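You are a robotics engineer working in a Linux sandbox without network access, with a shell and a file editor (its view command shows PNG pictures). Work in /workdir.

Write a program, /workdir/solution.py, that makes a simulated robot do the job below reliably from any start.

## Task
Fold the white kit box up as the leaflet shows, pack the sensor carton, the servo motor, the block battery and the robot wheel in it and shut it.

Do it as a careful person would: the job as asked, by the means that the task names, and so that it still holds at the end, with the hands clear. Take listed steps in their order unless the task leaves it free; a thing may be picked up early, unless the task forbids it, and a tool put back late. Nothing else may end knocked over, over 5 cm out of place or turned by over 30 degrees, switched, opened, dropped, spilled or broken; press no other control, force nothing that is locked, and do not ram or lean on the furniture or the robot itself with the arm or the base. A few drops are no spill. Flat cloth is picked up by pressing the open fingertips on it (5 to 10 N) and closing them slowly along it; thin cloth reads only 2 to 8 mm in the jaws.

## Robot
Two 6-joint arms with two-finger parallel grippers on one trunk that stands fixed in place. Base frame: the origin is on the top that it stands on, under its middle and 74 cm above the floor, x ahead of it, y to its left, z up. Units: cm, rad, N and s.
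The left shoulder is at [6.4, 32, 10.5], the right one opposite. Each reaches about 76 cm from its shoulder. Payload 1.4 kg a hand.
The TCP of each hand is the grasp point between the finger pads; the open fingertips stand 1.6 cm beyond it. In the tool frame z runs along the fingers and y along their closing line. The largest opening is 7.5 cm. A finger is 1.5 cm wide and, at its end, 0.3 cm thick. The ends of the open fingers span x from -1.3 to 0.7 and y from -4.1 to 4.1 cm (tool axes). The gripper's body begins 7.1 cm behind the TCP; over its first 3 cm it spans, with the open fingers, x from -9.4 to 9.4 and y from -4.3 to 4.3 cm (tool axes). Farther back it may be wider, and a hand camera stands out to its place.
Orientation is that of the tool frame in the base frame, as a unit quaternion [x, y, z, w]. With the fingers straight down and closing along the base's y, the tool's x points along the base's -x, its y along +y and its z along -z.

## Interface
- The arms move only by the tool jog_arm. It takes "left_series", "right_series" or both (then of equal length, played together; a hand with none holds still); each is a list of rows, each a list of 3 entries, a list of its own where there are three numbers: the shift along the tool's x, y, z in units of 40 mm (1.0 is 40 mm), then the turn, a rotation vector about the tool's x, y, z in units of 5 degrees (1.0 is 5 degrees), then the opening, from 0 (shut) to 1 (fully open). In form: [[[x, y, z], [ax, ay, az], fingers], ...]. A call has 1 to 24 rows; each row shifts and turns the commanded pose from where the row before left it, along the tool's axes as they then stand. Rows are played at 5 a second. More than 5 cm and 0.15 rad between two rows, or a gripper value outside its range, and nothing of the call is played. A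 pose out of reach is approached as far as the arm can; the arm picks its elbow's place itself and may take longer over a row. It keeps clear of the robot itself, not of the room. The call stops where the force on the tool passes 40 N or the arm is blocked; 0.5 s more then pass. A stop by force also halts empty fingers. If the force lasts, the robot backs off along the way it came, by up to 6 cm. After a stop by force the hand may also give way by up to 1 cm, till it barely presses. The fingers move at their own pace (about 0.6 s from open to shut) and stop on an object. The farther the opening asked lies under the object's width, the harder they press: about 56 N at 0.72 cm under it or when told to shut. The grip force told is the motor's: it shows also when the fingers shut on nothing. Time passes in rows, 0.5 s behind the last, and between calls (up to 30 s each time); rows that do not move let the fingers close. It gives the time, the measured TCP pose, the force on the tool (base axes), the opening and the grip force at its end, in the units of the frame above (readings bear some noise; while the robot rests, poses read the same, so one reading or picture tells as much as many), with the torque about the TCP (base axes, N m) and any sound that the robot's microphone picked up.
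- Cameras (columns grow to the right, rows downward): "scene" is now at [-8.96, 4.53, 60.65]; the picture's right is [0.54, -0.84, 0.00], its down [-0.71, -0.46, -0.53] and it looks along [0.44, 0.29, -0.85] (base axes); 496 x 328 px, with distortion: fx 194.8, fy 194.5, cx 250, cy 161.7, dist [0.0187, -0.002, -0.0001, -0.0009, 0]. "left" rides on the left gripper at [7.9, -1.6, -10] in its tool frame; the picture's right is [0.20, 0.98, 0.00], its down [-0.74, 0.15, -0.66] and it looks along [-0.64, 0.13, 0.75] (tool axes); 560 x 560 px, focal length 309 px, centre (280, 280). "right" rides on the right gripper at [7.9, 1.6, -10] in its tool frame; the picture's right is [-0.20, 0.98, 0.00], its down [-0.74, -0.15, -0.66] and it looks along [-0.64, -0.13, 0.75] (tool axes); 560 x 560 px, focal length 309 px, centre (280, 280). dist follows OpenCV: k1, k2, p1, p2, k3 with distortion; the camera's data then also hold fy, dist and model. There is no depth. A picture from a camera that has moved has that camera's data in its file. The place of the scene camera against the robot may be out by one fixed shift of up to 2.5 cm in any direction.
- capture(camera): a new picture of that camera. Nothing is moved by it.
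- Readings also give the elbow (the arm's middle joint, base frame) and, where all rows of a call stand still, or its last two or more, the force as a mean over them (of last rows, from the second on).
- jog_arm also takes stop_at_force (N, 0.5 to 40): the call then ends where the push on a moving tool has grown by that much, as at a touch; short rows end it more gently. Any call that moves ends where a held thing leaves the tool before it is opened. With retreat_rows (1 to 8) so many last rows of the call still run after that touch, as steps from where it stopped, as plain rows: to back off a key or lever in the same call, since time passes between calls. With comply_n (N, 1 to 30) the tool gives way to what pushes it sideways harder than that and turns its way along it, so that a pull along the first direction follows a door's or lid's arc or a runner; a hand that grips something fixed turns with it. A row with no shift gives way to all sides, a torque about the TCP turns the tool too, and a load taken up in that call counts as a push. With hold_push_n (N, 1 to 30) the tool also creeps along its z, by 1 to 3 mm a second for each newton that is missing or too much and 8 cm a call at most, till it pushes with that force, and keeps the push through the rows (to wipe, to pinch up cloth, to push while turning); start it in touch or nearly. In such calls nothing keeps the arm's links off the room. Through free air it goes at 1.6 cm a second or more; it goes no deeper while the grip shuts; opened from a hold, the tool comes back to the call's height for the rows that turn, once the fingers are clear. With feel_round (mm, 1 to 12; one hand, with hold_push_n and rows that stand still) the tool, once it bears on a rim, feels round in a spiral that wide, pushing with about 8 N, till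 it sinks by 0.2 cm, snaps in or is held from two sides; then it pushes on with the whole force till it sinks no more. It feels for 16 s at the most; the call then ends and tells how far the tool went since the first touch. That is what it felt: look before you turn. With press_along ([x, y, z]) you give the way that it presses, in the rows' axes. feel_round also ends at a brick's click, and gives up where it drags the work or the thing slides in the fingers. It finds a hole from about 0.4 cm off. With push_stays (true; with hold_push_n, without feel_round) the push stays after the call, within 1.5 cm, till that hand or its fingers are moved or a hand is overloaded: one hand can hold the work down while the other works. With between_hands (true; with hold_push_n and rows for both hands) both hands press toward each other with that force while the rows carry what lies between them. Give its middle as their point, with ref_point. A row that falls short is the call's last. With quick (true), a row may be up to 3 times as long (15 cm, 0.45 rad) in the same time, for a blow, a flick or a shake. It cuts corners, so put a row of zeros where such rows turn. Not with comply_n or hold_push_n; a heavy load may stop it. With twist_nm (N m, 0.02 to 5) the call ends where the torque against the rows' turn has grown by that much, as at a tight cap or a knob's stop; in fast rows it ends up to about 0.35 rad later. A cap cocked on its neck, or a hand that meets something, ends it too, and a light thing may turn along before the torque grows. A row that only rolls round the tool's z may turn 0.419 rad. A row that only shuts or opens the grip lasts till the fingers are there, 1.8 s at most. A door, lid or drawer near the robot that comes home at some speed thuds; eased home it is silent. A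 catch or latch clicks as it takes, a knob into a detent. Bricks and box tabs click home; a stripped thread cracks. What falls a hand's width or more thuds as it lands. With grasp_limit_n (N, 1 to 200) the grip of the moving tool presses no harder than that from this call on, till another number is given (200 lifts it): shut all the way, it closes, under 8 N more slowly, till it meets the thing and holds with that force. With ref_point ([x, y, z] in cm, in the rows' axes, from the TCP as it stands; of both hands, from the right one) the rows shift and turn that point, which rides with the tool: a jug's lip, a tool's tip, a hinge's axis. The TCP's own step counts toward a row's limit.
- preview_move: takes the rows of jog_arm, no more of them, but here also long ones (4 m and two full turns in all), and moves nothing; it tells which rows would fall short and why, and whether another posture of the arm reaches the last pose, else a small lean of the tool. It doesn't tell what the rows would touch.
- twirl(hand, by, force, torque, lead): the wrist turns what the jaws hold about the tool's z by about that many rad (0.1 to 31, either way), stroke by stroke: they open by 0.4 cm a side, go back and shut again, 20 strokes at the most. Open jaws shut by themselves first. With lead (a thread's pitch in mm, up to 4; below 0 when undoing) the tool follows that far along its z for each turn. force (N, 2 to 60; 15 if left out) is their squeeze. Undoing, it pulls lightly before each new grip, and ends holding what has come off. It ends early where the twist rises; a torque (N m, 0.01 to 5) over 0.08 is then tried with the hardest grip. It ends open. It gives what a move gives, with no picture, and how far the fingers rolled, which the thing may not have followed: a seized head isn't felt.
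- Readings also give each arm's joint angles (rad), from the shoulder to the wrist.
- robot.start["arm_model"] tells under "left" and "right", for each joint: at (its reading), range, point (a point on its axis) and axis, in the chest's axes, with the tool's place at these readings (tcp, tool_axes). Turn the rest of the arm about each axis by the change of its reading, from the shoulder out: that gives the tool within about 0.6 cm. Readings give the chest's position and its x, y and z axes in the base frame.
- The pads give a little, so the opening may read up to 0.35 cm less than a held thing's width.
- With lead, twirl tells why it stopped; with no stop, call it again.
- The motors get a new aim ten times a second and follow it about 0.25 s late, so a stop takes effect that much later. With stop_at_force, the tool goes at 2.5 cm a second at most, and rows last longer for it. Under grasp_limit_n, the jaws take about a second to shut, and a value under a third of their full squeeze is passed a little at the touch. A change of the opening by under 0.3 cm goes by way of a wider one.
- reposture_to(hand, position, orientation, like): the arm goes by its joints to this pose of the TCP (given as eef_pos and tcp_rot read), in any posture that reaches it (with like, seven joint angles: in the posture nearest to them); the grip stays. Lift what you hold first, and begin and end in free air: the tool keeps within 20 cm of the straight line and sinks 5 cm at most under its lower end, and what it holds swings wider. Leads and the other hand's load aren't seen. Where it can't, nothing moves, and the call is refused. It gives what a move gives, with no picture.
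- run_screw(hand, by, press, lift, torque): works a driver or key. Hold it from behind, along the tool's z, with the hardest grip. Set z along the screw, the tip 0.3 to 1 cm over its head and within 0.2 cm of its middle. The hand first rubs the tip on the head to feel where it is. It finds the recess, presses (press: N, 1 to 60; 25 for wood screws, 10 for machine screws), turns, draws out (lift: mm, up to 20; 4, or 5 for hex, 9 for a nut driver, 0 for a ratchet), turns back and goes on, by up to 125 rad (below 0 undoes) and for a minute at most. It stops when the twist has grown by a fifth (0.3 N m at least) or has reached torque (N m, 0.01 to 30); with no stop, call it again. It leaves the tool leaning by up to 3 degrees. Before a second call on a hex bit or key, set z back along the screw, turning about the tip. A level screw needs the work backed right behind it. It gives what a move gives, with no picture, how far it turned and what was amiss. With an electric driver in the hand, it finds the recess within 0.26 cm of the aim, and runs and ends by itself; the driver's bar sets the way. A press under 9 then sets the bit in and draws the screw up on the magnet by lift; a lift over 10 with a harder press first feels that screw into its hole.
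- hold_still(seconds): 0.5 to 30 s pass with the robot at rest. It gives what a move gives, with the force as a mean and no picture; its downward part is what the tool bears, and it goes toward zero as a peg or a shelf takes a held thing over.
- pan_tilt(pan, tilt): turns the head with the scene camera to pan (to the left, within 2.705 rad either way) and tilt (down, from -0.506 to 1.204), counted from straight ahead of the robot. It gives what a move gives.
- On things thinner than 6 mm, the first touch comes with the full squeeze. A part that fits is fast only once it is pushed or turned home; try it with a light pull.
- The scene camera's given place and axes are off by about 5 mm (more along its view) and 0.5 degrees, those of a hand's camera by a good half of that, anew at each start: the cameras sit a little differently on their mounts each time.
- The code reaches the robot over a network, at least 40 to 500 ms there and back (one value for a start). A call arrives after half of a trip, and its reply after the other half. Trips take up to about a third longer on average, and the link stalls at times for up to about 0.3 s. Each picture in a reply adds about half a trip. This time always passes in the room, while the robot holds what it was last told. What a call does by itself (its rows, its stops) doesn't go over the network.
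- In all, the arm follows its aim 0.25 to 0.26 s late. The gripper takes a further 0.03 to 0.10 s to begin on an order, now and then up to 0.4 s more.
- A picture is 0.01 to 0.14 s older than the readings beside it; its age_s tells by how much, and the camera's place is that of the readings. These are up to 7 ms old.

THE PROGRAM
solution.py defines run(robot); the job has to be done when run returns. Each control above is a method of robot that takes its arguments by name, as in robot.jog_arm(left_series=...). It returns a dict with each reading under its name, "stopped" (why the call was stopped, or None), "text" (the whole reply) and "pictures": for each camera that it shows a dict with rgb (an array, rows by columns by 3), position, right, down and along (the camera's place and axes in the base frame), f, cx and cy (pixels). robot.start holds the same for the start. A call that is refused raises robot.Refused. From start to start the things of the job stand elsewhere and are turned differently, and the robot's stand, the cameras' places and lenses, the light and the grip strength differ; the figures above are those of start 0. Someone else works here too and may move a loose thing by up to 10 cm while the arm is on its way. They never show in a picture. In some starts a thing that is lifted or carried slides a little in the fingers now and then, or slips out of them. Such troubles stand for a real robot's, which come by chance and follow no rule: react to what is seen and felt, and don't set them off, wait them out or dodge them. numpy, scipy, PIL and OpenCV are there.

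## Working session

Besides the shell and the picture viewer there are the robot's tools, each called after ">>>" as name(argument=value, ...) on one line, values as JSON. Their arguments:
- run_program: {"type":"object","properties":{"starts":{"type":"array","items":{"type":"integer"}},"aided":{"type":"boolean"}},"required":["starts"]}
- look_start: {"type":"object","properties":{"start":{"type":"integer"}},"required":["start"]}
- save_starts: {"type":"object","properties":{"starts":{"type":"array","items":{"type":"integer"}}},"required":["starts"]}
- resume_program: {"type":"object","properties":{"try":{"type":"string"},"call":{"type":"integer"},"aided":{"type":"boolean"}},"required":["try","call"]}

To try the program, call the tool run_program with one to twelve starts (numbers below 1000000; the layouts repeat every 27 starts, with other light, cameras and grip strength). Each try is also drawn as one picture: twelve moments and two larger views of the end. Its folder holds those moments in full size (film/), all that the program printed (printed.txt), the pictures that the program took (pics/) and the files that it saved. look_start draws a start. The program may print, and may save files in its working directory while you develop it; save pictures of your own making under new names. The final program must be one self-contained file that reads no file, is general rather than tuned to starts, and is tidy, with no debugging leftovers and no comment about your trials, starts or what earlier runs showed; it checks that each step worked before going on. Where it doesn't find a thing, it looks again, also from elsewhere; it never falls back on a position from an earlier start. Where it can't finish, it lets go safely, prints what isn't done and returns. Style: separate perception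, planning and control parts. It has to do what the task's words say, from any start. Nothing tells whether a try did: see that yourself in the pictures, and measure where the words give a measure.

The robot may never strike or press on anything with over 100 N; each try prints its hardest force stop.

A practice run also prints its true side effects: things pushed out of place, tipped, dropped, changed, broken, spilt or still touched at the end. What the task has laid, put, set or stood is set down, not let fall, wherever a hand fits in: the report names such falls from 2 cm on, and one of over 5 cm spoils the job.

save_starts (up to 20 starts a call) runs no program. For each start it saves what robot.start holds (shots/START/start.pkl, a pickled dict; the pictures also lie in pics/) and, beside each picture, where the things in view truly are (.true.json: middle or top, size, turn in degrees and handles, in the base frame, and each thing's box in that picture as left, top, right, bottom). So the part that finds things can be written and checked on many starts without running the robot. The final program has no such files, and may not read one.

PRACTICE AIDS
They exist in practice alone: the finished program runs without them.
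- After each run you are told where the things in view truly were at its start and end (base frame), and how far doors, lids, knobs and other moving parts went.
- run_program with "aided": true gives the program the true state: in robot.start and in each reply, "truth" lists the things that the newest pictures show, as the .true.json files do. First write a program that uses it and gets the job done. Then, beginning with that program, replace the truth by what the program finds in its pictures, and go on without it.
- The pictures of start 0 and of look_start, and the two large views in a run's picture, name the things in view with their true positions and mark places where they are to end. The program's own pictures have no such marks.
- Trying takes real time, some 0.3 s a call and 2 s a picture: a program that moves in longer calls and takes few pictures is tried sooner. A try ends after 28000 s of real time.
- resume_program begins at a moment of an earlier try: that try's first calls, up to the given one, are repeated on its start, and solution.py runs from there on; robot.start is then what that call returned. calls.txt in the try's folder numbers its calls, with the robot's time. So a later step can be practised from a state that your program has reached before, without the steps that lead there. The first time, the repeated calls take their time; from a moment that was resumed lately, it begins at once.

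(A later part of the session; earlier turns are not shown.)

```bash
cd /workdir; cat src/c_zplanner.py; cat exp/all.py; cat tools/o.sh; cat mk.sh
```

```text
class Planner:
    """Chooses the hand and the way to do a fold, and where the other hand holds the box down meanwhile."""

    ENOUGH, LEAST, MOST_LAG = 1.5, 0.3, 12.0

    def __init__(self, estimate, room):
        self.estimate, self.room, self.rng = estimate, room, np.random.default_rng(0)
        self.lenience = 0.0
        self.forgive()

    def forgive(self):
        self.misgivings, self.bad_holds = collections.Counter(), []

    def distrust(self, task, hand, option, amount):
        """Makes a way that has not worked less likely to be chosen again."""
        self.misgivings[type(task), task.name, hand, str(option)] += amount

    def reach(self, hand, tcp, axes, force):
        """For tool poses in the box frame: the joints' true angles, their aims under the load, and their margin."""
        heading = self.estimate.heading
        tcp, axes = self.estimate.origin + tcp @ heading.T, heading @ axes
        (q, margin), read = inverse(hand, tcp, axes), self.estimate.joints_for(hand, tcp, axes)
        points, joint_axes, _, _ = arm_chain(hand, q)
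        torques = np.stack([(np.cross(a, tcp - c) * (force @ heading.T)).sum(-1) for c, a in zip(points, joint_axes)], -1)
        give = torques / 100 / JOINT_STIFFNESS
        slack = np.min([read - JOINT_MIN, JOINT_MAX - read, read + give - JOINT_MIN, JOINT_MAX - read - give], (0, -1))
        lag = np.linalg.norm(forward(hand, q + give)[0] - tcp, axis=-1)
        return np.stack([q, read + give]), np.min([10 * margin + 0.5, 10 * slack, self.MOST_LAG - lag], 0)

    def space(self, hand, q, opening, panels, skip, shift=0 * X, spin=np.eye(3)):
        """The room that the arm has at these angles and aims, with the box moved so, and the balls that it then fills."""
        centres, radii = arm_balls(hand, q, opening)
        return np.min([self.room.fixed_clearance(centres[0, :, BLADE_BALLS:], radii[BLADE_BALLS:]),
                       body_clearance(hand, centres, radii).min(0),
                       card_clearance((self.room.in_box_frame(centres[0, :, skip:]) - shift) @ spin, radii[skip:], panels)], 0), centres, radii

    def filled(self, hand, stops):
        """The balls that an arm fills at these stops and at their aims; with no stops, as it is parked."""
        if not stops:
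            return PARKED_BALLS[hand]
        *poses, opening = columns(stops)
        return occupied(*arm_balls(hand, self.reach(hand, *poses)[0], opening))

    def ways(self, task):
        """The ways in which a hand can follow one of a task's paths, best first: worth, hand, option, balls."""
        paths = task.paths
        if not paths:
            return []
        ends, (*poses, opening) = np.cumsum([len(path) for *_, path in paths]), columns([stop for *_, path in paths for stop in path])
        panels, found = raised_panels([task.still]), []
        for hand in task.hands:
            (q, margin), other = self.reach(hand, *poses), self.filled(OTHER[hand], task.partner)
            for (cost, option, path), a, b in zip(paths, np.r_[0, ends], ends):
                if margin[a:b].min() > self.LEAST:
                    gaps, centres, radii = self.space(hand, q[:, a:b], opening[a:b], panels, task.touching, *task.box_motion(path))
                    safety = min(margin[a:b].min(), gaps.min() + task.slack, self.ENOUGH)
                    if task.fetching:
                        safety = min(safety, self.room.box_clearance(*task.fetching[option[:2]], panels).min() - 0.5)
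                    balls = np.vstack(centres[:, ::-2]), radii
                    if safety > self.LEAST and (task.hold_on or mutual_clearance(occupied(centres[:, ::-2], radii), other) > ARMS_APART):
                        found.append((safety - cost - self.misgivings[type(task), task.name, hand, str(option)], hand, option, balls))
        return sorted(found, key=lambda way: -way[0])

    def holds(self, hand, task):
        """All ways for a hand to hold the box down for a task, best first: worth, places, axes, points, hovers and balls."""
        places, axes, points, cost = (np.concatenate(parts) for parts in zip(*map(hold_options, task.hold_on)))
        tcp = places - np.einsum('nij,nj->ni', axes, points)
        q, margin = self.reach(hand, tcp, axes, task.hold_force)
        on_the_way = [self.reach(hand, tcp + by, axes, 0 * Z) for by in hovers(places)[:-1]]
        for hover, room in on_the_way:
            margin = np.minimum(margin, room)
            if places[0, 2] > 1:
                margin = np.minimum(margin, body_clearance(hand, *arm_balls(hand, hover[0], 0.0)))
        ok = np.flatnonzero((margin > self.LEAST) & (self.room.table_margin(self.estimate.origin + places @ self.estimate.heading.T) > 2.5))
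        gaps, centres, radii = self.space(hand, q[:, ok], 0.0, raised_panels(task.states, task.hold_clears), 0)
        safety = np.min([margin[ok], gaps, centres[0, :, TIP_BALLS:BLADE_BALLS, 2].min(1) - 0.7], 0)
        cost = cost + np.maximum(q[0, :, 0] - 1.7, 0) + sum(np.linalg.norm(places - place, axis=1) < 2.5 for arm, place in self.bad_holds if arm == hand)
        worth = np.minimum(safety, self.ENOUGH) - cost[ok] - 0.03 * np.linalg.norm(places[ok] - task.near, axis=1)
        order = [i for i in np.argsort(-worth) if safety[i] > self.LEAST]
        balls = np.concatenate(centres[:, order, BLADE_BALLS:-1], 1), np.tile(radii[BLADE_BALLS:-1], 2)
        worth, order = worth[order], ok[order]
        return worth, places[order], axes[order], points[order], np.array([hover[0, order] for hover, _ in on_the_way]), balls

    def with_holder(self, ways, task):
        """The best of these ways together with a place for the other hand."""
        best, holds = (-np.inf, None), {}
        for worth, hand, option, (centres, radii) in ways:
            if OTHER[hand] not in holds:
                holds[OTHER[hand]] = self.holds(OTHER[hand], task)
            value, places, axes, points, hover, (held, sizes) = holds[OTHER[hand]]
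            swept = centres[:, BLADE_BALLS:-1].reshape(-1, 3), np.tile(radii[BLADE_BALLS:-1], len(centres))
            hopeful = np.flatnonzero(worth + value > best[0] + 0.05)
            thick, heavy = swept[1] > 3, sizes > 3
            coarse = mutual_clearance((held[hopeful][:, heavy], sizes[heavy]), (swept[0][thick][::3], swept[1][thick][::3]))
            for chunk in np.array_split(hopeful[coarse > ARMS_APART], max(1, (coarse > ARMS_APART).sum() // 30)):
                if not len(chunk) or worth + value[chunk[0]] < best[0] + 0.05:
                    break
                gap = mutual_clearance((held[chunk], sizes), swept) - ARMS_APART
                if task.holder_moves:
                    gap = np.minimum(gap, 1.5 * mutual_clearance(arm_balls(OTHER[hand], hover[:, chunk], 0.0), (centres[0], radii)).min(0))
                total = np.where(gap > 0, worth + value[chunk] + np.minimum(gap / 1.5 - self.ENOUGH, 0), -np.inf)
                i = chunk[total.argmax()]
                if total.max() > best[0]:
                    best = total.max(), (hand, option, Stop(places[i], axes[i], 0.0, points[i], task.hold_force))
        return best

    def choose(self, task):
        """The worth of the best way to do a task, and that way: hand, option and the other hand's hold."""
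        if any(self.room.table_margin(self.estimate.origin + self.estimate.heading @ point) < 1.5 for point in task.backed):
            return -np.inf, None
        cramped = max(0.5 - self.room.card_room(self.estimate.origin + task.sweep @ self.estimate.heading.T)[1].min(initial=9), 0)
        ways = [(worth - 1.5 * cramped, *way) for worth, *way in self.ways(task)]
        if task.sequel:
            sequels = [task.sequel(*way[1:3]) for way in ways]
            worths = {sequel: self.choose(sequel)[0] - self.ENOUGH * bool(sequel.hold_on) for sequel in set(sequels)}
            ways = sorted(((way[0] + min(worths[sequel] - 0.5, 0) / 2, *way[1:]) for way, sequel in zip(ways, sequels)
                           if np.isfinite(worths[sequel])), key=lambda way: -way[0])
        if task.hold_on:
            return self.with_holder(ways, task)
        return (ways[0][0], (*ways[0][1:3], None)) if ways else (-np.inf, None)

    def grips(self, hand, part, others):
        """The ways in which a hand can take a part up from among others, each with a cost and the balls that the arm fills."""
        found, solids = [], [Solid(other.corners()) for other in others]
        for option in itertools.product(range(0, 360, 30 if part.round else 90), (0, -15, 15, -30, 30)):
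            grip = part.grip(*option).seen_from(part.place, part.axes)
            q = self.estimate.joints_for(hand, grip.tcp + np.outer((0, 3, Pack.HEIGHT), Z), np.array([grip.axes] * 3))
            centres, radii = arm_balls(hand, q, grip.opening)
            reach = 10 * min(inverse(hand, grip.tcp + Pack.HEIGHT * Z, grip.axes)[1], np.minimum(q - JOINT_MIN, JOINT_MAX - q).min())
            room = min(self.room.fixed_clearance(centres[:, BLADE_BALLS:], radii[BLADE_BALLS:]).min(), body_clearance(hand, centres, radii).min(),
                       mutual_clearance((centres, radii), PARKED_BALLS[OTHER[hand]]).min() - ARMS_APART)
            gap = min([(solid.distance(centres) - radii).min() for solid in solids] + [1])
            if min(reach, room) > self.LEAST:
                found.append((abs(option[1]) / 40 + max(1 - reach, 0) + 1.5 * max(0.5 - gap, 0), option, (centres, radii)))
        return found

    def outlooks(self, hand, focus, distances, other, count=3000):
        """Random free postures in which a hand's camera has this point in view above the fingers."""
        rng = np.random.default_rng(self.rng.integers(1 << 30))
        R = turn(Z, rng.uniform(0, 2 * np.pi, count)) @ turn(Y, rng.uniform(0, 1, count) + np.pi) @ turn(Z, rng.uniform(0, 2 * np.pi, count))
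        ray = unit(np.c_[rng.uniform(-0.45, 0.45, count), rng.uniform(-0.55, -0.3, count), np.ones(count)]) @ CAMERA_AXES[hand].T
        p = focus - np.einsum('nij,nj->ni', R, CAMERA_PLACE[hand] + rng.uniform(*distances, (count, 1)) * ray)
        q = self.estimate.joints_for(hand, p, R)
        steep = np.einsum('nj,nj->n', R[:, 2], ray) < -0.65
        ok = np.flatnonzero((inverse(hand, p, R)[1] > 0.05) & (np.minimum(q - JOINT_MIN, JOINT_MAX - q).min(1) > 0.1) & steep)
        ok = ok[self.room.clearance(hand, q[ok], 4.0, other, self.room.panels()) > 2.5]
        return q[ok], p[ok], R[ok]

    def calibration_postures(self, hand, other, count=5):
        """Low postures with the box in view that tell the most about an arm's errors."""
        estimate = self.estimate
        q = self.rng.uniform([-1.4, -0.6, 0.9, -0.3, 0.6, -1.9], [1.5, 1.0, 2.5, 1.45, 2.5, 1.9], (120000, 6))
        p, R = forward(hand, q)
        eyes = p + R @ CAMERA_PLACE[hand]
        x, y, z = np.einsum('nij,ni->jn', R @ CAMERA_AXES[hand], estimate.origin - eyes)
        in_view = (abs(x) < 0.3 * z) & (abs(y + 0.4 * z) < 0.2 * z) & (np.linalg.norm(estimate.origin - eyes, axis=1) < 32)
        ok = np.flatnonzero(in_view & (abs(p[:, 2] - 10) < 4) & (R[:, 2, 2] < -0.6) & (abs(p[:, 0] - 23) < 15))[:400]
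        ok = ok[self.room.clearance(hand, q[ok], FULL_OPENING, other, []) > 2.9][:150]
        observations = [estimate.observation(hand, q[i], eyes[i]) for i in ok]
        at_tips = np.vstack([np.zeros(39)] + [estimate.observation(hand, q[i], p[i])[:3] for i in ok])
        P, noise, chosen = estimate.covariance, 2 * np.diag(estimate.PICTURE_SPREAD ** 2), []
        for _ in range(min(count, len(ok))):
            after = [P - P @ H.T @ np.linalg.solve(H @ P @ H.T + noise, H @ P) for H in observations]
            best = np.argmin(np.tensordot(after, at_tips.T @ at_tips))
            P = after[best]
            chosen.append(q[ok[best]])
        return sorted(chosen, key=lambda q: q[5])

    def overlook(self, hand, place, now, other, elsewhere=False):
        """A posture from which the hand's camera looks steeply down on this place, or None."""
        q, p, R = self.outlooks(hand, place, (23, 30), other)
        steepness = unit(p + R @ CAMERA_PLACE[hand] - place)[:, 2]
        effort = np.linalg.norm(q - now, axis=1)
        return q[(effort / 10 - 3 * steepness + 3 * elsewhere * (effort < 0.8)).argmin()] if len(q) else None

    def viewpoint(self, hand, hinges, now, other, elsewhere=False):
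        """A posture, not far from the present one, from which the box and these hinges show well."""
        placed, estimate = fold(self.estimate.angles), self.estimate
        focus = np.mean([PANELS[name].outline.mean(0) @ placed[name][0][:, :2].T + placed[name][1] for name in hinges] or [-3 * X], 0)
        q, p, R = self.outlooks(hand, estimate.origin + estimate.heading @ (0.75 * focus), (22, 30), other)
        effort = np.linalg.norm((q - now) * [1.5, 1.5, 1.2, 1, 1, 0.5], axis=1)
        costs = {}
        for i in np.argsort(effort + 9 * elsewhere * (effort < 0.7))[:320 if elsewhere else 120:4]:
            view = View.planned(hand, p[i], R[i])
            hide_own_hand(view, p[i], R[i], 0.0)
            hide_robot(view, [other])
            doubt, points = estimate.doubt_after(view, hand, q[i], hinges)
            costs[i] = doubt + 300 / (points + 1) + effort[i] / 4
        return q[min(costs, key=costs.get)] if costs else None

    def worth_at(self, tasks, pose=None):
        """How well each of these tasks goes with the box where it is, or at this pose, up to the first that does not go."""
        estimate = copy.copy(self.estimate)
        estimate.x = np.r_[estimate.x[:36], estimate.x[36:] if pose is None else pose]
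        planner, worths = copy.copy(self), []
        planner.estimate, planner.room = estimate, copy.copy(self.room)
        planner.room.estimate = estimate
        if pose is not None:
            planner.forgive()
        for task in tasks:
            worth = planner.choose(task)[0] - self.ENOUGH * bool(task.hold_on)
            if worth < task.least_worth - self.lenience:
                break
            worths.append(worth)
        return worths


class Moves:
    """The poses on the table to which the box can be slid from where it is, and the ways there."""

    AXES = np.arange(12, 39, 2), np.arange(-34, 35, 2), np.radians(np.arange(0, 360, 10))
    SWEET_SPOT = np.array([26, 0])

    def __init__(self, estimate, room):
        self.room, self.now, self.poses = room, estimate.x[36:].copy(), np.stack(np.meshgrid(*self.AXES, indexing='ij'), -1).reshape(-1, 3)
        placed = fold(estimate.angles)
        rim = np.vstack([np.linspace(panel.outline, np.roll(panel.outline, 1, 0), 4)[1:].reshape(-1, 2) @ placed[name][0][:, :2].T + placed[name][1]
                         for name, panel in PANELS.items()])
        rim = rim[np.unique((rim / [2, 2, 6]).round(), axis=0, return_index=True)[1]]
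        things, feet = (gaps.min(-1) for gaps in room.card_room(self.placed(rim)))
        self.footing = room.table_margin(self.placed(PANELS['bottom'].outline @ np.eye(2, 3))).min(-1)
        self.free = (things > 1.5) & (feet > -3) & (self.footing > 1)
        toll = 1 + 15 * np.maximum(2 - things, 0) + np.maximum(1 - feet, 0) + 2 * np.maximum(-1 - self.footing, 0)
        reach = self.reach(Slide(estimate.angles, np.zeros((1, 3))))
        toll += np.maximum(np.hypot(self.poses[:, 0] - 24, self.poses[:, 1] / 2.2) - 9, 0) / 3 + 8 * np.clip(1 - reach, 0, 2)
        self.free &= reach > 0.8
        index = np.arange(len(self.poses)).reshape([len(axis) for axis in self.AXES])
        links = []
        for step in itertools.product((-1, 0, 1), repeat=3):
            a, b = index.ravel(), np.roll(index, step, (0, 1, 2)).ravel()
            length = self.apart(self.poses[a], self.poses[b])
            links.append(np.c_[length * (toll[a] + toll[b]) / 2, a, b][length < 5])
        cost, a, b = np.vstack(links).T
        self.cost, self.before = dijkstra(coo_matrix((cost, (a.astype(int), b.astype(int)))), return_predecessors=True,
                                          indices=self.apart(self.poses, self.now).argmin())

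    @staticmethod
    def apart(a, b):
        return np.hypot(np.linalg.norm((a - b)[..., :2], axis=-1), 24 * np.sin((a - b)[..., 2] / 2))

    def placed(self, points):
        return points @ np.swapaxes(turn(Z, self.poses[:, 2]), 1, 2) + (self.poses * [1, 1, 0])[:, None]

    def reach(self, slide):
        """How well the better hand can grip a wall at each pose."""
        margins = [np.zeros(len(self.poses))]
        for hand, (_, option) in itertools.product(HANDS, slide.options[::2]):
            grip = slide.legs(*option)[1][0]
            tcp, axes = self.placed(grip.tcp[None])[:, 0], turn(Z, self.poses[:, 2]) @ grip.axes
            nearest_corner = np.linalg.norm((tcp[:, None] + np.array([(-9, 0, -8), (9, 0, -11)]) @ np.swapaxes(axes, 1, 2) - shoulder(hand))[..., :2], axis=2).min(1)
            margins.append(np.minimum(10 * inverse(hand, tcp, axes)[1], nearest_corner - 12))
        return np.max(margins, 0)

    def promising(self, tasks):
        """Well spread poses, those first that bring the work between the arms at the least effort."""
        work = self.placed(np.mean([task.near for task in tasks], 0)[None])[:, 0, :2]
        facing = turn(Z, self.poses[:, 2]) @ np.mean([task.facing for task in tasks], 0)
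        cost = np.linalg.norm((work - self.SWEET_SPOT) / [4, 8], axis=1) - 2 * facing[:, 0] + self.cost / 60
        cost -= 2 * tasks[0].crosswise * np.minimum(abs(np.sin(self.poses[:, 2])), 0.85)
        backed = [point for task in tasks for point in task.backed]
        cost[~self.free | (self.room.table_margin(self.placed(np.array([0 * X] + backed))).min(1) < 2.5)] = np.inf
        while np.isfinite(cost.min()):
            best = cost.argmin()
            yield best
            distance = self.apart(self.poses, self.poses[best])
            cost += np.where(distance < 3, np.inf, 1.5 * np.exp(-(distance / 7) ** 2))

    def way_to(self, goal):
        """The poses on the way to a goal, in the box's present frame."""
        nodes = [goal]
        while self.before[nodes[-1]] >= 0:
            nodes.append(self.before[nodes[-1]])
        way = np.vstack([self.now, self.poses[nodes[-2::-1] or [goal]]]) - self.now
        way[:, 2] = np.unwrap(way[:, 2])
        way[1:-1] = (way[:-2] + way[1:-1] + way[2:]) / 3
        return way[1:] @ turn(Z, self.now[2])
def main(d):
    import sys, traceback; sys.stdout=open('out.txt','w',1); n=[0]
    def shut_lid(task):
        n[0]+=1; print('CALL', len(d.robot.log)-1); d.mark('shut%d' % n[0])
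        if n[0]>2: raise Failed('enough')
        Job.shut_lid(d, task)
    d.shut_lid=shut_lid
    try: d.carry_out()
    except Exception as e: print('STOP',repr(e)[:150],[(f.name,f.lineno) for f in traceback.extract_tb(e.__traceback__)][-5:])
    d.note('end'); d.robot.states['room']=(d.room.table_edges,d.room.walls,{k:v.faces for k,v in d.room.solids.items()},d.tray)
#!/bin/bash
# o.sh RUN START [from] [to] [grep -v pattern]
grep -vE "^steer|look . True|^touch|^gripped${5:+|$5}" runs/$1_start$2/out.txt | sed -E 's/ +/ /g; s/\. /  /g; s/ +/ /g; s/ t0$//; s/\[ /[/g; s/, 0\.[12]\]/]/; s/ w-?0\.0[0-9]//; s/, approached as far as the arm can//' | cut -c1-150 | awk -v a=${3:-0} -v b=${4:-99999} '{ if (match($0,/ t[0-9]+( |$)/)) { x=substr($0,RSTART+2,RLENGTH-2)+0; if (x>t) t=x } if (t>=a && t<=b) print }'
#!/bin/bash
cat src/[a-e]_*.py dev/harness.py "$@" > solution.py; python3 -m py_compile solution.py
```

```bash
cd /workdir; tools/o.sh 050 109 0 700 | cut -c1-140 | head -70
```

```text
room [38 40 38 82.] box [23.73 22.51 55.98] 0.64 tray [19.33 57.69] 0.72 leaflet [-16.07 30.72] 0.59 t0 box [24.1, 22.6] 145.0
== EdgeLift ('side', -1) t65 
ready t69 [0.2 l -1 -10 3.5] 
lifted t78 [4 -8.3 1 ] F[1 4 -18.] w5.19 [3.8 -5.9 -0.1] [4.1 -10.7 2.1] g0 box [24.3, 22.6] 145.0
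left t83 [8.3 -8.7 8.5] F[-0 0 -1.] box [24.2, 22.5] 145.0
== EdgeLift ('side', -1) t83 
ready t87 [0.2 l -1 -10 3.5] 
lifted t96 [3.8 -8.8 1 ] F[2 6 -18.] w5.11 [3.7 -6.5 -0 ] [4 -11.1 2 ] g0 S-=4 box [24.4, 22.5] 145.0
left t100 [2.8 -10 9.8] F[0 0 -0.] box [24.2, 22.5] 145.0
== EdgeLift ('side', -1) t100 
ready t104 [0.4 l -1 -5 3.5] 
lifted t114 [3.5 -8.9 0.9] F[2 6 -17.] w5.73 [3.6 -6.2 -0.2] [3.5 -11.5 1.9] g10 S-=38 box [24.2, 22.5] 145.0
left t118 [6.2 -9 10.8] F[1 1 2.] S-=14 box [24.0, 22.5] 145.0
== Overbend ('side', -1) t118 
ready t132 [2.2 r 180 28 30] hold [0 5.] lean 15 
held t163 [0.1 -4.4 1.7] F[5 7 -12.] S-=160 fe-=-76 be-=-76 box [24.0, 22.5] 146.0
left t169 [-5.2 -7.5 14.7] F[-1 -0 2.] S-=96 fe-=-44 be-=-44 box [24.0, 22.5] 146.0
== move ('side', 1) t169 
goal [22 -2 330.02] 4.1 2 t169 
ready t188 [0.9 l S- 1 0] 
slid t200 [-4.1 1.1 11 ] F[1 1 1.] box [21.9, -1.4] 61.0 t0 est [22.2 -1.7 -30.4]
== EdgeLift ('side', 1) t200 
ready t206 [1.1 l 1 -5 0] 
lifted t216 [-0.2 8.8 1.5] F[0 -2 -23.] w5.55 [-0.2 11.2 2.8] [-0.2 6.3 0.2] g9 S+=40
left t220 [-4.4 7.1 10.1] F[-0 -0 1.] S+=15
== Overbend ('side', 1) t220 
ready t237 [2.5 l 0 28 0] hold [0 0.] lean 30 
held t269 [-0.3 6 2.2] F[-0 -2 -2.] S+=135 fe+=-2 be+=-2 box [22.0, -1.3] 61.0
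left t274 [-2.4 11 13.4] F[-0 2 2.] S+=80 box [22.0, -1.2] 61.0
== EdgeLift inner wall t274 
ready t287 [1.0 r -1 5 -1.6] 
lifted t297 [12.5 -1.4 1.5] F[-6 -1 -20.] w5.22 [10.3 -1.3 0.1] [14.7 -1.5 3 ] g9 WT=12 IW=33 box [22.2, -1.2] 61.0
left t301 [15.2 -3.3 13.7] F[-0 0 -0.] WT=1 IW=10 box [22.0, -1.2] 60.0
== EarFold ('front ear', 1) t301 
ready t313 [2.1 l -15 [-10 15.]] hold [-4 0.] lean 30 box [22.1, -1.1] 60.0
bent t318 [2.1 7.1 0.7] F[-0 2 2.] S+=72 fe+=172
left t323 [-0.7 10.6 10.1] F[-0 1 2.] fe+=89
== EarFold ('front ear', -1) t323 
ready t348 [2.0 r 15 [-10 0.]] hold [-9 4.] lean 30 box [22.1, -1.2] 60.0
 ! call 217 jog_arm row 3 (right hand): the force on the tool passed its limit at 40 [[0.1, 0.9, 0.4], [0.1, 0.0, 0.4]]
BLOCKED stopped in row 3 (right hand): the force on the tool passed its limit at 40 N (t t351 fe-=-41 box [22.2, -1.1] 61.0
== EarFold ('front ear', -1) t360 box [22.2, -1.2] 61.0
ready t375 [1.9 r 15 [5 0.]] hold [-9 4.] lean 30 
bent t381 [2.1 -7.1 0.8] F[-1 -2 -1.] S-=82 fe-=166 box [22.2, -1.2] 60.0
left t386 [6.6 -1.2 12.6] F[-0 0 1.] fe-=89
== move ('back ear', 1) t386 
goal [24 0 190.01] 4.3 0 t386 
ready t406 [1.5 r S+ -1 0] 
slid t420 [-1.7 8.5 12.4] F[-0 0 2.] S+=81 box [23.9, 0.3] -77.0 t0 est [24 -0.1 -169.1]
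== EarFold ('back ear', 1) t420 
ready t437 [2.0 r -15 [-10 15.]] hold [9 -4.] lean 30 
bent t442 [-2 7.1 0.9] F[-0 1 -0.] S+=72 be+=172
left t446 [-7.3 9.9 12.8] F[-0 0 2.] be+=89
== EarFold ('back ear', -1) t446 
ready t465 [2.4 l 0 [5 0.]] hold [9 4.] lean 15 
 ! call 283 jog_arm row 4 (left hand): the force on the tool passed its limit at 40 [[0.2, 0.6, 0.9], [-0.4, 0.9]]
BLOCKED stopped in row 4 (left hand): the force on the tool passed its limit at 40 N (th t468 be-=-42 box [24.0, 0.2] -78.0
== EarFold ('back ear', -1) t477 
 ! call 297 jog_arm row 6 (left hand): the force on the tool passed its limit at 40 [[-0.2, 0.3, -0.5], [0.2, -0.5, 0.5]]
BLOCKED stopped in row 6 (left hand): the force on the tool passed its limit at 40 N (th t491 box [24.1, 0.3] -78.0
== EarFold ('back ear', -1) t500 
ready t512 [2.2 l 15 [5 0.]] hold [9 4.] lean 15 
bent t518 [-1.9 -7.1 0.8] F[1 -1 -1.] S-=72 be-=172 box [24.1, 0.4] -78.0
left t524 [-6.9 -7.3 10.5] F[-1 -0 1.] S-=79 be-=90
== Square ('side', 1) t524 
ready t538 [1.5 r S+ -1 0] 
left t550 [-3.1 9.1 10.8] F[0 -0 1.] S+=81
== Square ('side', -1) t550 
ready t561 [1.5 l S- 1 0] 
left t572 [-1.4 -7.3 12.9] F[0 0 2.] 
```

```bash
cd /workdir; cat dev/harness.py; cat tools/lib.py
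```

```text
# ---------------------------------------------------------------- development harness
import pickle, time
np.set_printoptions(precision=2, suppress=True, linewidth=170)
RESUME = None
SHORT = {'bottom': 'b', 'front wall': 'FW', 'wall top': 'WT', 'inner wall': 'IW', 'back wall': 'BW', 'lid': 'LID', 'flap': 'FL'}
TRUE = {'front wall': 'front wall', 'wall top': 'wall top', 'inner wall': 'inner wall', 'back wall': 'back wall', 'lid': 'lid', 'flap': 'lid flap'}
for s_, n_ in ((1, 'right'), (-1, 'left')):
    for k_, t_, a_ in (('side', 'side', 'S'), ('front ear', 'front ear', 'fe'), ('back ear', 'back ear', 'be'), ('wing', 'lid wing', 'W')):
        TRUE[k_, s_] = n_ + ' ' + t_; SHORT[k_, s_] = a_ + '+-'[s_ < 0]

class Rec:
    def __init__(self, robot):
        self.r = robot; self.start = robot.start; self.Refused = robot.Refused; self.log = [('start', {}, self.small(robot.start, ''))]; self.states = {}
    def small(self, out, n):
        pics = {c: {**p, 'rgb': cv2.imencode('.jpg', np.asarray(p['rgb'])[..., ::-1], [1, 90, cv2.IMWRITE_JPEG_SAMPLING_FACTOR, cv2.IMWRITE_JPEG_SAMPLING_FACTOR_444])[1].tobytes()} for c, p in out.get('pictures', {}).items() if n == 'capture'}
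        return {**out, 'pictures': pics, 'text': out.get('text', '') if out.get('stopped') else ''}
    def __getattr__(self, n):
        def f(**k):
            try: out = getattr(self.r, n)(**k)
            except self.Refused as e: print('  ! refused', n, str(e)[:90]); raise
            self.log.append((n, k, self.small(out, n)))
            if out.get('stopped'): print('  ! call', len(self.log) - 1, n, out['stopped'][11:75], [out[h + '_ft_force'] for h in HANDS])
            for key in out:
                if 'out of reach' in key or 'heard' in key: print('  !', key, out[key])
            return out
        return f

class Dev(Job):
    CHEAT = False; MOST_TIME = 2150; CONTACTS = 0; VIEW = (20, 25, (0, 0, 3), 44); SHOW = ()
    def __init__(self, robot, sim=None):
        Job.__init__(self, robot); self.sim = sim; self.E = self.estimate; self.mem = {}; self.ims = []; self.shown = {}; self.seen = {}; self.choice = None
        if RESUME:
            st = pickle.loads(bytes.fromhex(RESUME)); vars(self.E).update(st['E']); vars(self.arms).update(st['arms']); self.mem = st['mem']
            self.holding = {h: Stop(**v) for h, v in st.get('holding', {}).items()}
            self.room.table_edges, self.room.walls, solids, self.tray = st['room']
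            for k, faces in solids.items(): self.room.solids[k] = Solid.__new__(Solid); self.room.solids[k].faces = faces
        if sim:
            self.arms.anchor = lambda hand: None
            self.room.walls = np.array([[0, -1, 55.]]); self.room.table_edges = np.array([[-1, 0, 47.]]); self.look('left'); self.tray = np.array([30., 70, 0]); self.check_tray = self.views_of = lambda *a: None
    def mark(self, name):
        if self.sim: return
        self.robot.states[name] = (len(self.robot.log) - 1, pickle.dumps(dict(E={k: v for k, v in vars(self.E).items() if k != 'last_fit'}, mem=self.mem,
            holding={h: vars(s) for h, s in self.holding.items()}, arms={k: v for k, v in vars(self.arms).items() if k not in ('robot', 'estimate', 'reading', 'carrying')})))
    def things(self): return {t['name'].replace('white kit box ', ''): t for t in self.robot.log[-1][2].get('truth', [])}
    def true_angles(self):
        if self.sim: A = self.sim.angles(); return {k: A[v] for k, v in TRUE.items()}
        T = self.things(); self.seen.update({k: T[v]['now'] for k, v in TRUE.items() if v in T}); return self.seen
    def look(self, hand):
        if self.sim:
            o, B = self.sim.true_box(); self.E.place_box([*o[:2], np.arctan2(B[1, 0], B[0, 0])], .1, .01); self.E.angles.update(self.true_angles())
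            self.E.angle_spread = {k: 0.7 for k in HINGES}; return True
        before = {k: v for k, v in vars(self.E).items() if k != 'last_fit'}; before = pickle.dumps(before)
        ok = Job.look(self, hand); f = self.E.last_fit; T = self.true_angles(); self.fresh = {k for k, v in TRUE.items() if v in self.things()}
        self.robot.states.setdefault('looks', []).append((len(self.robot.log) - 1, hand, before, dict(T)))
        off = ' '.join('%s%.0f~%.0f(%.0f)' % (SHORT[k], self.angles[k], self.E.angle_spread[k], a) for k, a in T.items() if k in self.fresh and abs(a - self.angles[k]) > 3.5)
        if off or not ok: print('  look', hand[0], ok, f and '%.0f %.2f' % (f.weight, f.support), off)
        if self.CHEAT: self.E.angles.update(T)
        return ok
    STEP = 0
    def follow(self, hand, stops, grip_limit=None):
        if not self.STEP or len(stops) < 14 or grip_limit: return Job.follow(self, hand, stops, grip_limit)
        for i in range(0, len(stops), self.STEP): Job.follow(self, hand, stops[i:i + self.STEP]); self.note('step', hand)
    def tip(self, hand, finger=0):
        p, R = self.arms.pose(hand); return (p + R @ fingertip(finger, self.arms.width(hand)) - self.E.origin) @ self.E.heading
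    def note(self, tag, hand=None):
        if tag == 'holds' and self.tip(hand)[2] < 1 and not isinstance(self.task, LidShut): return
        if tag.startswith('steer') and int(tag.split()[1].split('/')[0])%4: return
        out = '%-7s t%.0f ' % (tag, self.arms.reading['time'])
        if tag == 'ready' and self.choice:
            out += '[%.1f %s %s] ' % (self.choice[0], self.choice[1][0], ' '.join(str(np.round(o, 1)[:2] if isinstance(o, np.ndarray) else SHORT.get(o, o)) for o in self.choice[2]))
            for h, s in self.holding.items(): out += 'hold %s lean %.0f ' % (s.place[:2], np.degrees(np.arccos(-s.axes[2, 2])))
        elif hand:
            t = self.tip(hand); out += '%s F%s w%.2f ' % (t.round(1), (self.arms.push(hand, self.E.origin + self.E.heading @ t) @ self.E.heading).round(0), self.arms.width(hand))
        if tag in ('touch', 'lifted'): out += '%s %s g%.0f ' % (self.tip(hand, 1).round(1), self.tip(hand, -1).round(1), self.arms.reading[hand + '_gripper_force'])
        A = dict(self.true_angles()) or dict(self.angles); out += ' '.join('%s%.0f' % (SHORT[k] + '=', a) for k, a in A.items() if abs(a - self.shown.get(k, 0)) > 1.4)
        self.shown.update({k: a for k, a in A.items() if abs(a - self.shown.get(k, 0)) > 1.4})
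        if self.sim:
            o, B = self.sim.true_box(); m = (o - self.E.origin) @ self.E.heading; a = np.degrees(to_rotvec(B @ self.E.heading.T))
            if np.abs(m).max() > .15 or np.abs(a).max() > 1: out += ' box %s %s' % (m.round(1), a.round(0))
            if self.sim.hits: out += ' HITS %s' % self.sim.hits; self.sim.hits = {}
            if self.CONTACTS: out += ' | ' + ', '.join('%s/%s %.0f' % (a, b, f) for (a, b), f in self.sim.contacts().items() if f > self.CONTACTS and 'table' not in a + b and 'bottom' not in a + b).replace('right', 'r').replace('left', 'l').replace('finger', 'f')
            if tag in self.SHOW: self.ims.append(self.sim.render(*self.VIEW, label=tag))
        elif 'white kit box' in self.things():
            b = self.things()['white kit box']; b = (b['centre'], b['yaw'], b['tilt'])
            if b != self.shown.get('box'): out += ' box %s %s t%s' % b; self.shown['box'] = b
        if tag in ('slid', 'end'): out += ' est %s' % (self.E.x[36:] * [1, 1, 57.3]).round(1)
        print(out)

def run(robot):
    rec = Rec(robot)
    try: main(Dev(rec))
    finally:
        for i in range(0, len(rec.log), 400): pickle.dump(rec.log[i:i + 400], open('log%d.pkl' % (i // 400), 'wb'))
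        pickle.dump(rec.states, open('states.pkl', 'wb'))

def why(d, task, top=3):
    out = []; P = d.planner; panels = raised_panels([task.still])
    for cost, option, stops in task.paths:
        tcp, axes, opening, force = (np.array([getattr(s, k) for s in stops]) for k in ('tcp', 'axes', 'opening', 'force'))
        for hand in HANDS:
            q, m = P.reach(hand, tcp, axes, force); c, r = arm_balls(hand, q, opening); k = BLADE_BALLS
            g = [m, d.room.fixed_clearance(c[0, :, k:], r[k:]), body_clearance(hand, c, r).min(0), d.room.box_clearance(c[0, :, task.touching:], r[task.touching:], panels)]
            out.append((round(min(x.min() for x in g), 1), hand, option, [(round(float(x.min()), 1), int(x.argmin())) for x in g], len(stops), q[0, m.argmin()]))
    for o in sorted(out, key=lambda o: -o[0])[:top]: print(*o)

import os; os.environ["OMP_NUM_THREADS"]=os.environ["OPENBLAS_NUM_THREADS"]="1"
import glob,pickle
_src=''.join(open(f).read() for f in sorted(glob.glob('/workdir/src/[a-e]_*.py'))+['/workdir/dev/harness.py']); open('/tmp/libsrc.py','w').write(_src)
exec(compile(_src,'/tmp/libsrc.py','exec'))
def load(run):
    d=glob.glob('/workdir/runs/%s'%run)[0]; return [x for f in sorted(glob.glob(d+'/log*.pkl')) for x in pickle.load(open(f,'rb'))],pickle.load(open(d+'/states.pkl','rb'))
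def estimate_at(states,call):
    E=Estimate(); c=[l for l in states['looks'] if l[0]>=call] or states['looks'][-1:]; vars(E).update(pickle.loads(c[0][2])); return E
def show(log,states,calls):
    for i in calls:
        n,k,r=log[i]
        if 'time' not in r: print(i,n,k); continue
        E=estimate_at(states,i); o=''
        for h in HANDS:
            if h+'_series' not in k and n=='jog_arm' and not r['stopped']: continue
            q=inverse(h,np.array(r[h+'_eef_pos']),Rotation.from_quat(r[h+'_tcp_rot']).as_matrix())[0]; p,R=E.true_pose(h,q)
            o+=' %s n%d tip%s F%s w%.2f g%.0f'%(h[0],len(k.get(h+'_series',[])),((p+R@fingertip(0,0)-E.origin)@E.heading).round(2),(np.array(r[h+'_ft_force'])@E.heading).round(0),r[h+'_gripper_width'],r[h+'_gripper_force'])
        print(i,n[:3],'t%.1f'%r['time'],o,r.get('heard') or '',(r['stopped'] or '')[:200])

def picture(log,i):
    p=dict(list(log[i][2]['pictures'].values())[0])
    if isinstance(p['rgb'],bytes): p['rgb']=cv2.imdecode(np.frombuffer(p['rgb'],np.uint8),1)[...,::-1].copy()
    return p
def captures(log):
    t=0; out=[]
    for i,(n,k,r) in enumerate(log):
        t=r.get('time',t)
        if n=='capture': out.append((t,i,k['camera']))
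    return out

class Fake:
    def __init__(s,run,call=10**6):
        s.log,s.S=load(run); s.E=s.estimate=estimate_at(s.S,call); s.room=Room(s.E); s.room.table_edges,s.room.walls,solids,s.tray=s.S['room']
        for k,faces in solids.items(): s.room.solids[k]=Solid.__new__(Solid); s.room.solids[k].faces=faces
        s.planner=Planner(s.E,s.room); s.angles=s.E.angles
def ang(A): return ' '.join('%s%.0f'%(SHORT[k],a) for k,a in A.items() if abs(a)>1)
def call_at(log,t): return next(i for i,x in enumerate(log) if x[2].get('time',0)>=t)
```

```bash
cd /workdir; tools/o.sh 050 109 570 2200 | cut -c1-150 | head -70; for s in 108 109 111 112 113 115 118 119 121 124 129 133; do echo "--$s"; grep -A30 "== Overbend ('side" runs/050_start$s/out.txt | grep -E "^held|^ready.*hold" | head -4 | cut -c1-130; done
```

```text
left t572 [-1.4 -7.3 12.9] F[0 0 2.] 
== move front wall t572 
goal None 0.0 59 t572 
== move front wall t572 
goal [20 14 260.02] 1.3 52 t572 
ready t594 [1.4 l S+ 1 0] 
slid t604 [-7.1 2.4 11.6] F[-0 -0 -0.] S+=81 box [19.8, 14.2] -9.0 t0 est [20.2 14.1 -100.2]
== FrontRoll front wall t604 
ready t620 [0.2 r 1 2 28 0] hold [-4 0.] lean 30 box [19.8, 14.2] -9.0
bent t629 [5.5 1.7 4.8] F[-2 -0 -15.] w2.24 FW=91 WT=17 IW=85 fe-=110 fe+=96
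shut t630 [6.2 1.7 4.7] F[-1 -0 -11.] w1.03 WT=3 IW=124 S-=92 fe-=100 S+=84 fe+=90
 ! right hand out of reach row 1 (row 1: the arm can't take that pose from this posture; short by 0.0 cm and 0.052 rad)
BLOCKED the arm does not reach there t638 FW=84 WT=11 IW=112 fe-=90 S+=86 fe+=89 box [19.9, 14.6] -9.0
== move front wall t646 FW=52 WT=6 IW=75 S+=81 fe+=87 box [19.8, 15.9] -9.0
goal None 0.0 59 t646 
== FrontRoll front wall t646 
ready t674 [0.4 r 1 0 40 0] hold [-4 0.] lean 42 box [19.8, 15.8] -9.0
 ! call 389 jog_arm row 24 (right hand): the force on the tool passed its limit at 4 [[0.2, 0.4, 0.8], [-0.4, 0.4, 0.6]]
BLOCKED stopped in row 24 (right hand): the force on the tool passed its limit at 40 N ( t682 FW=72 WT=8 IW=104 S-=91 S+=84 be+=93 box [20.2, 17.5] -1
== move front wall t691 FW=52 WT=6 IW=75 S+=80 be+=89 box [20.3, 18.1] -10.0
goal [20 -12 110.01] 0.6 56 t691 
ready t708 [1.3 l S+ -1 0] 
slid t721 [-4.5 -4.4 12.8] F[-1 -0 -0.] box [19.9, 0.6] -98.0 t0 est [20.1 0.4 -189.4]
ready t734 [1.5 r S- 1 0] 
slid t744 [-0.8 -0.8 10.8] F[0 0 1.] box [20.2, -11.8] -158.0 t0 est [19.6 -11.9 -249.6]
== FrontRoll front wall t744 
ready t758 [0.7 l -1 -2 40 -15] hold [-4 0.] lean 42 FW=48 box [20.2, -11.8] -158.0
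bent t765 [5 -1.7 5.2] F[-7 4 -15.] w2.29 FW=92 WT=11 IW=87 S-=88 fe-=133 fe+=101 box [20.2, -11.9] -158.0
shut t768 [5.3 -1.7 5.5] F[-1 4 -12.] IW=97 fe-=104 S+=83 fe+=96 box [20.3, -11.9] -159.0
left t774 [5.7 -6.2 12.4] F[-0 0 2.] FW=47 WT=6 IW=75 fe-=89 S+=81 fe+=83
== FrontRoll front wall t774 
ready t782 [0.6 l -1 0 40 -15] hold [-4 0.] lean 42 FW=46
bent t790 [5 0.2 5.3] F[-7 4 -16.] w2.36 FW=92 WT=10 IW=86 fe-=132 fe+=100 box [20.3, -12.0] -159.0
shut t792 [5.8 0.3 5.6] F[-2 4 -13.] WT=13 fe-=108 fe+=96 box [20.3, -12.1] -159.0
left t797 [3.1 3.2 14.6] F[1 -0 2.] FW=47 WT=6 IW=75 fe-=89 fe+=86
== FrontRoll front wall t797 
ready t804 [0.6 l -1 -2 40 -15] hold [-4 0.] lean 42 box [20.3, -12.0] -159.0
bent t811 [5.1 -1.9 5.2] F[-7 4 -16.] w2.27 FW=92 WT=11 IW=87 S-=87 fe-=132 fe+=101 box [20.3, -12.1] -159.0
shut t813 [5.8 -1.8 5.6] F[-2 5 -14.] WT=13 fe-=106 fe+=96 box [20.4, -12.2] -159.0
 ! call 456 jog_arm row 7 (left hand): the held thing left the tool; the commanded p [[-2.3, 1.8, 0.0], [-0.5, -0.7, 1.1]]
left t820 [6.1 -11.8 6.9] F[0 -1 1.] FW=43 WT=6 IW=75 fe-=89 fe+=88 box [20.4, -12.0] -159.0
== FrontRoll front wall t820 
ready t829 [0.5 l -1 -2 40 0] hold [-4 0.] lean 42 
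bent t837 [3.7 -1.8 4.7] F[-5 1 -12.] w2.18 FW=110 WT=10 IW=68 S-=62 fe-=157 S+=62 fe+=157
shut t839 [4.5 -1.8 4.4] F[0 1 -9.] w0.38 FW=113 WT=-2 IW=156 S-=56 fe-=161 S+=56 fe+=160 box [20.5, -12.0] -160.0
left t844 [3.7 1.7 17.1] F[0 -1 2.] FW=64 WT=5 IW=86 S-=78 fe-=91 S+=65 fe+=91
== Square ('side', 1) t844 
ready t858 [1.1 r S+ 1 15] FW=71 IW=90 S+=67 fe+=104 box [20.5, -12.0] -160.0
left t869 [-2 6.9 14.1] F[0 1 5.] IW=86 S+=81 box [21.6, -11.4] -163.0
== move front wall t869 
goal None 0.0 59 t869 
== FrontRoll front wall t869 
ready t894 [0.7 l -1 -2 40 0] hold [-4 0.] lean 42 box [21.6, -11.4] -163.0
bent t901 [3.1 -1.7 4.4] F[-3 0 -10.] w2.27 FW=120 WT=3 IW=72 S-=48 fe-=158 S+=48 fe+=158
shut t903 [4.5 -1.8 4.5] F[0 1 -9.] w0.35 FW=115 WT=-12 IW=157 S-=54 fe-=164 S+=54 fe+=163
left t909 [9.3 2.5 15.7] F[0 -0 1.] FW=68 WT=1 IW=90 S-=75 fe-=94 S+=65 fe+=93
Not done: fold the box up, pack the parts, shut the lid (the front wall does not stay folded).
end t921 box [21.6, -11.2] -163.0 t0 est [21.4 -11.7 -254.2]
--108
ready   t125 [2.6 r 180 28 0] hold [4. 0.] lean 30 
held    t157 [-0.6 -5.9  1.7] F[-0.  8. -9.] w0.00 S-=141 fe-=-13 be-=-13 box [24.0, 19.8, 0.2] 101.0 t0
ready   t210 [2.6 l 180 28 0] hold [4. 0.] lean 30 
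held    t243 [0.3 5.  2.4] F[ 0. -6. -9.] w0.04 S+=144 fe+=-23 be+=-23 box [25.4, -4.4, 0.2] 119.0 t0
--109
ready   t132 [2.2 r 180 28 30] hold [0. 5.] lean 15 
held    t163 [ 0.1 -4.4  1.7] F[  5.   7. -12.] w0.00 S-=160 fe-=-76 be-=-76 box [24.0, 22.5, 0.1] 146.0 t0
ready   t237 [2.5 l 0 28 0] hold [0. 0.] lean 30 
held    t269 [-0.3  6.   2.2] F[-0. -2. -2.] w0.02 S+=135 fe+=-2 be+=-2 box [22.0, -1.3, 0.2] 61.0 t0
--111
ready   t136 [2.5 l 0 28 0] hold [ 0. -5.] lean 15  box [19.9, -15.7, 0.2] 71.0 t0
held    t168 [-0.8  5.8  2.1] F[ 0. -6. -6.] w0.00 S+=139 fe+=-9 be+=-9 box [19.9, -15.8, 0.2] 71.0 t0
ready   t258 [2.5 r 135 28 0] hold [4. 0.] lean 30 
held    t289 [ 0.2 -5.9  2.1] F[ 0.  7. -8.] w0.01 S-=140 fe-=-11 be-=-11 box [23.2, -13.6, 0.2] 119.0 t0
--112
ready   t144 [2.6 l 0 28 0] hold [2. 0.] lean 30 
held    t178 [-0.5  5.1  2. ] F[  0.  -8. -10.] w0.00 S+=149 fe+=-38 be+=-38
ready   t234 [1.8 r 135 28 15] hold [4. 5.] lean 15 
held    t270 [ 0.7 -6.   2.5] F[ 0.  3. -5.] w0.01 S-=137 fe-=-5 be-=-5
--113
ready   t122 [2.6 l 0 28 0] hold [0. 0.] lean 30 
held    t154 [-0.8  5.6  2.3] F[ 0. -4. -5.] w0.00 S+=137 fe+=-5 be+=-5
ready   t200 [2.5 r 135 28 0] hold [2. 0.] lean 30 
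held    t233 [ 0.1 -6.1  2.1] F[-0.  4. -5.] w0.00 fe-=-3 S-=136 be-=-3
--115
ready   t139 [2.1 r 180 18 15] hold [ 0. -5.] lean 30 
held    t174 [-0.5  5.4  2.3] F[-3. -5. -7.] w0.00 S+=138 fe+=-8 be+=-8 box [16.9, -12.2, 0.1] 3.0 t0
ready   t279 [2.6 r 180 28 0] hold [-4.  0.] lean 30  box [23.3, 1.2, 0.1] 108.0 t0
held    t313 [-0.5 -5.7  2.1] F[ 0.  7. -8.] w0.00 S-=140 fe-=-12 be-=-12
--118
ready   t104 [2.4 l 180 28 15] hold [0. 0.] lean 30 
held    t137 [-0.8  4.8  1.8] F[-1. -3. -4.] w0.01 S+=158 fe+=-70 be+=-70 box [27.9, -19.8, 0.1] 134.0 t0
ready   t204 [2.1 r 180 28 30] hold [4. 5.] lean 30 
held    t239 [ 0.9 -5.1  2.4] F[ 4.  2. -7.] w0.00  box [27.1, -18.5, 0.2] 134.0 t0
--119
ready   t105 [2.0 r 180 18 30] hold [-4.  0.] lean 30  box [20.3, -8.3, 0.1] -25.0 t0
held    t141 [-0.6  5.2  2.1] F[ -5.  -7. -10.] w0.00 S+=146 be+=-26 fe+=-26 box [20.0, -7.9, 0.1] -26.0 t0
ready   t240 [2.3 r 180 28 15] hold [4. 5.] lean 15 
held    t272 [ 0.9 -5.9  2.4] F[ 1.  5. -6.] w0.00 S-=137 be-=-5 fe-=-5
--121
ready   t110 [2.4 l 0 28 -15] hold [ 0. -5.] lean 15 
held    t143 [1.6 5.9 2.5] F[ 0. -3. -3.] w0.00 S+=133 box [25.0, 15.1, 0.2] 58.0 t0
ready   t197 [2.6 r 0 28 0] hold [2. 0.] lean 30 
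held    t229 [ 0.7 -5.5  2.2] F[-0.  7. -8.] w0.01 S-=143 fe-=-20 be-=-20 box [25.2, 15.4, 0.1] 58.0 t0
--124
ready   t118 [1.9 r 0 8 15] hold [-4.  0.] lean 30  box [18.0, -14.4, 0.1] 14.0 t0
held    t152 [-1.9  5.5  2.2] F[ -3.  -7. -10.] w0.00 fe+=-23 S+=144 be+=-23 box [17.9, -14.4, 0.1] 14.0 t0
ready   t255 [2.5 r 135 28 0] hold [4. 0.] lean 30 
held    t290 [ 0.  -6.2  2.3] F[ 0.  4. -5.] w0.02 S-=136 fe-=-2 be-=-2 box [23.2, 1.8, 0.2] 99.0 t0
--129
ready   t140 [1.5 r 90 8 30] hold [4. 5.] lean 15 
held    t173 [ 0.5 -6.5  1.9] F[-0.  6. -6.] w0.00 S-=138 fe-=-7 be-=-7
ready   t272 [2.0 l 0 18 0] hold [4. 0.] lean 30 
held    t305 [-0.5  5.3  2.1] F[ -0.  -8. -10.] w0.00 S+=144 fe+=-23 be+=-23 box [25.7, -7.0, 0.2] 110.0 t0
--133
ready   t126 [1.5 l 45 18 -15] hold [4. 0.] lean 30 
held    t158 [0.9 5.2 1.9] F[  1.  -9. -11.] w0.00 fe+=-45 S+=151 be+=-45 box [16.1, -20.2, 0.2] 42.0 t0
ready   t254 [2.4 r 135 28 0] hold [4. 0.] lean 30 
held    t287 [ 0.2 -6.1  2.4] F[-0.  3. -3.] w0.03 S-=136 fe-=-2 be-=-53
```

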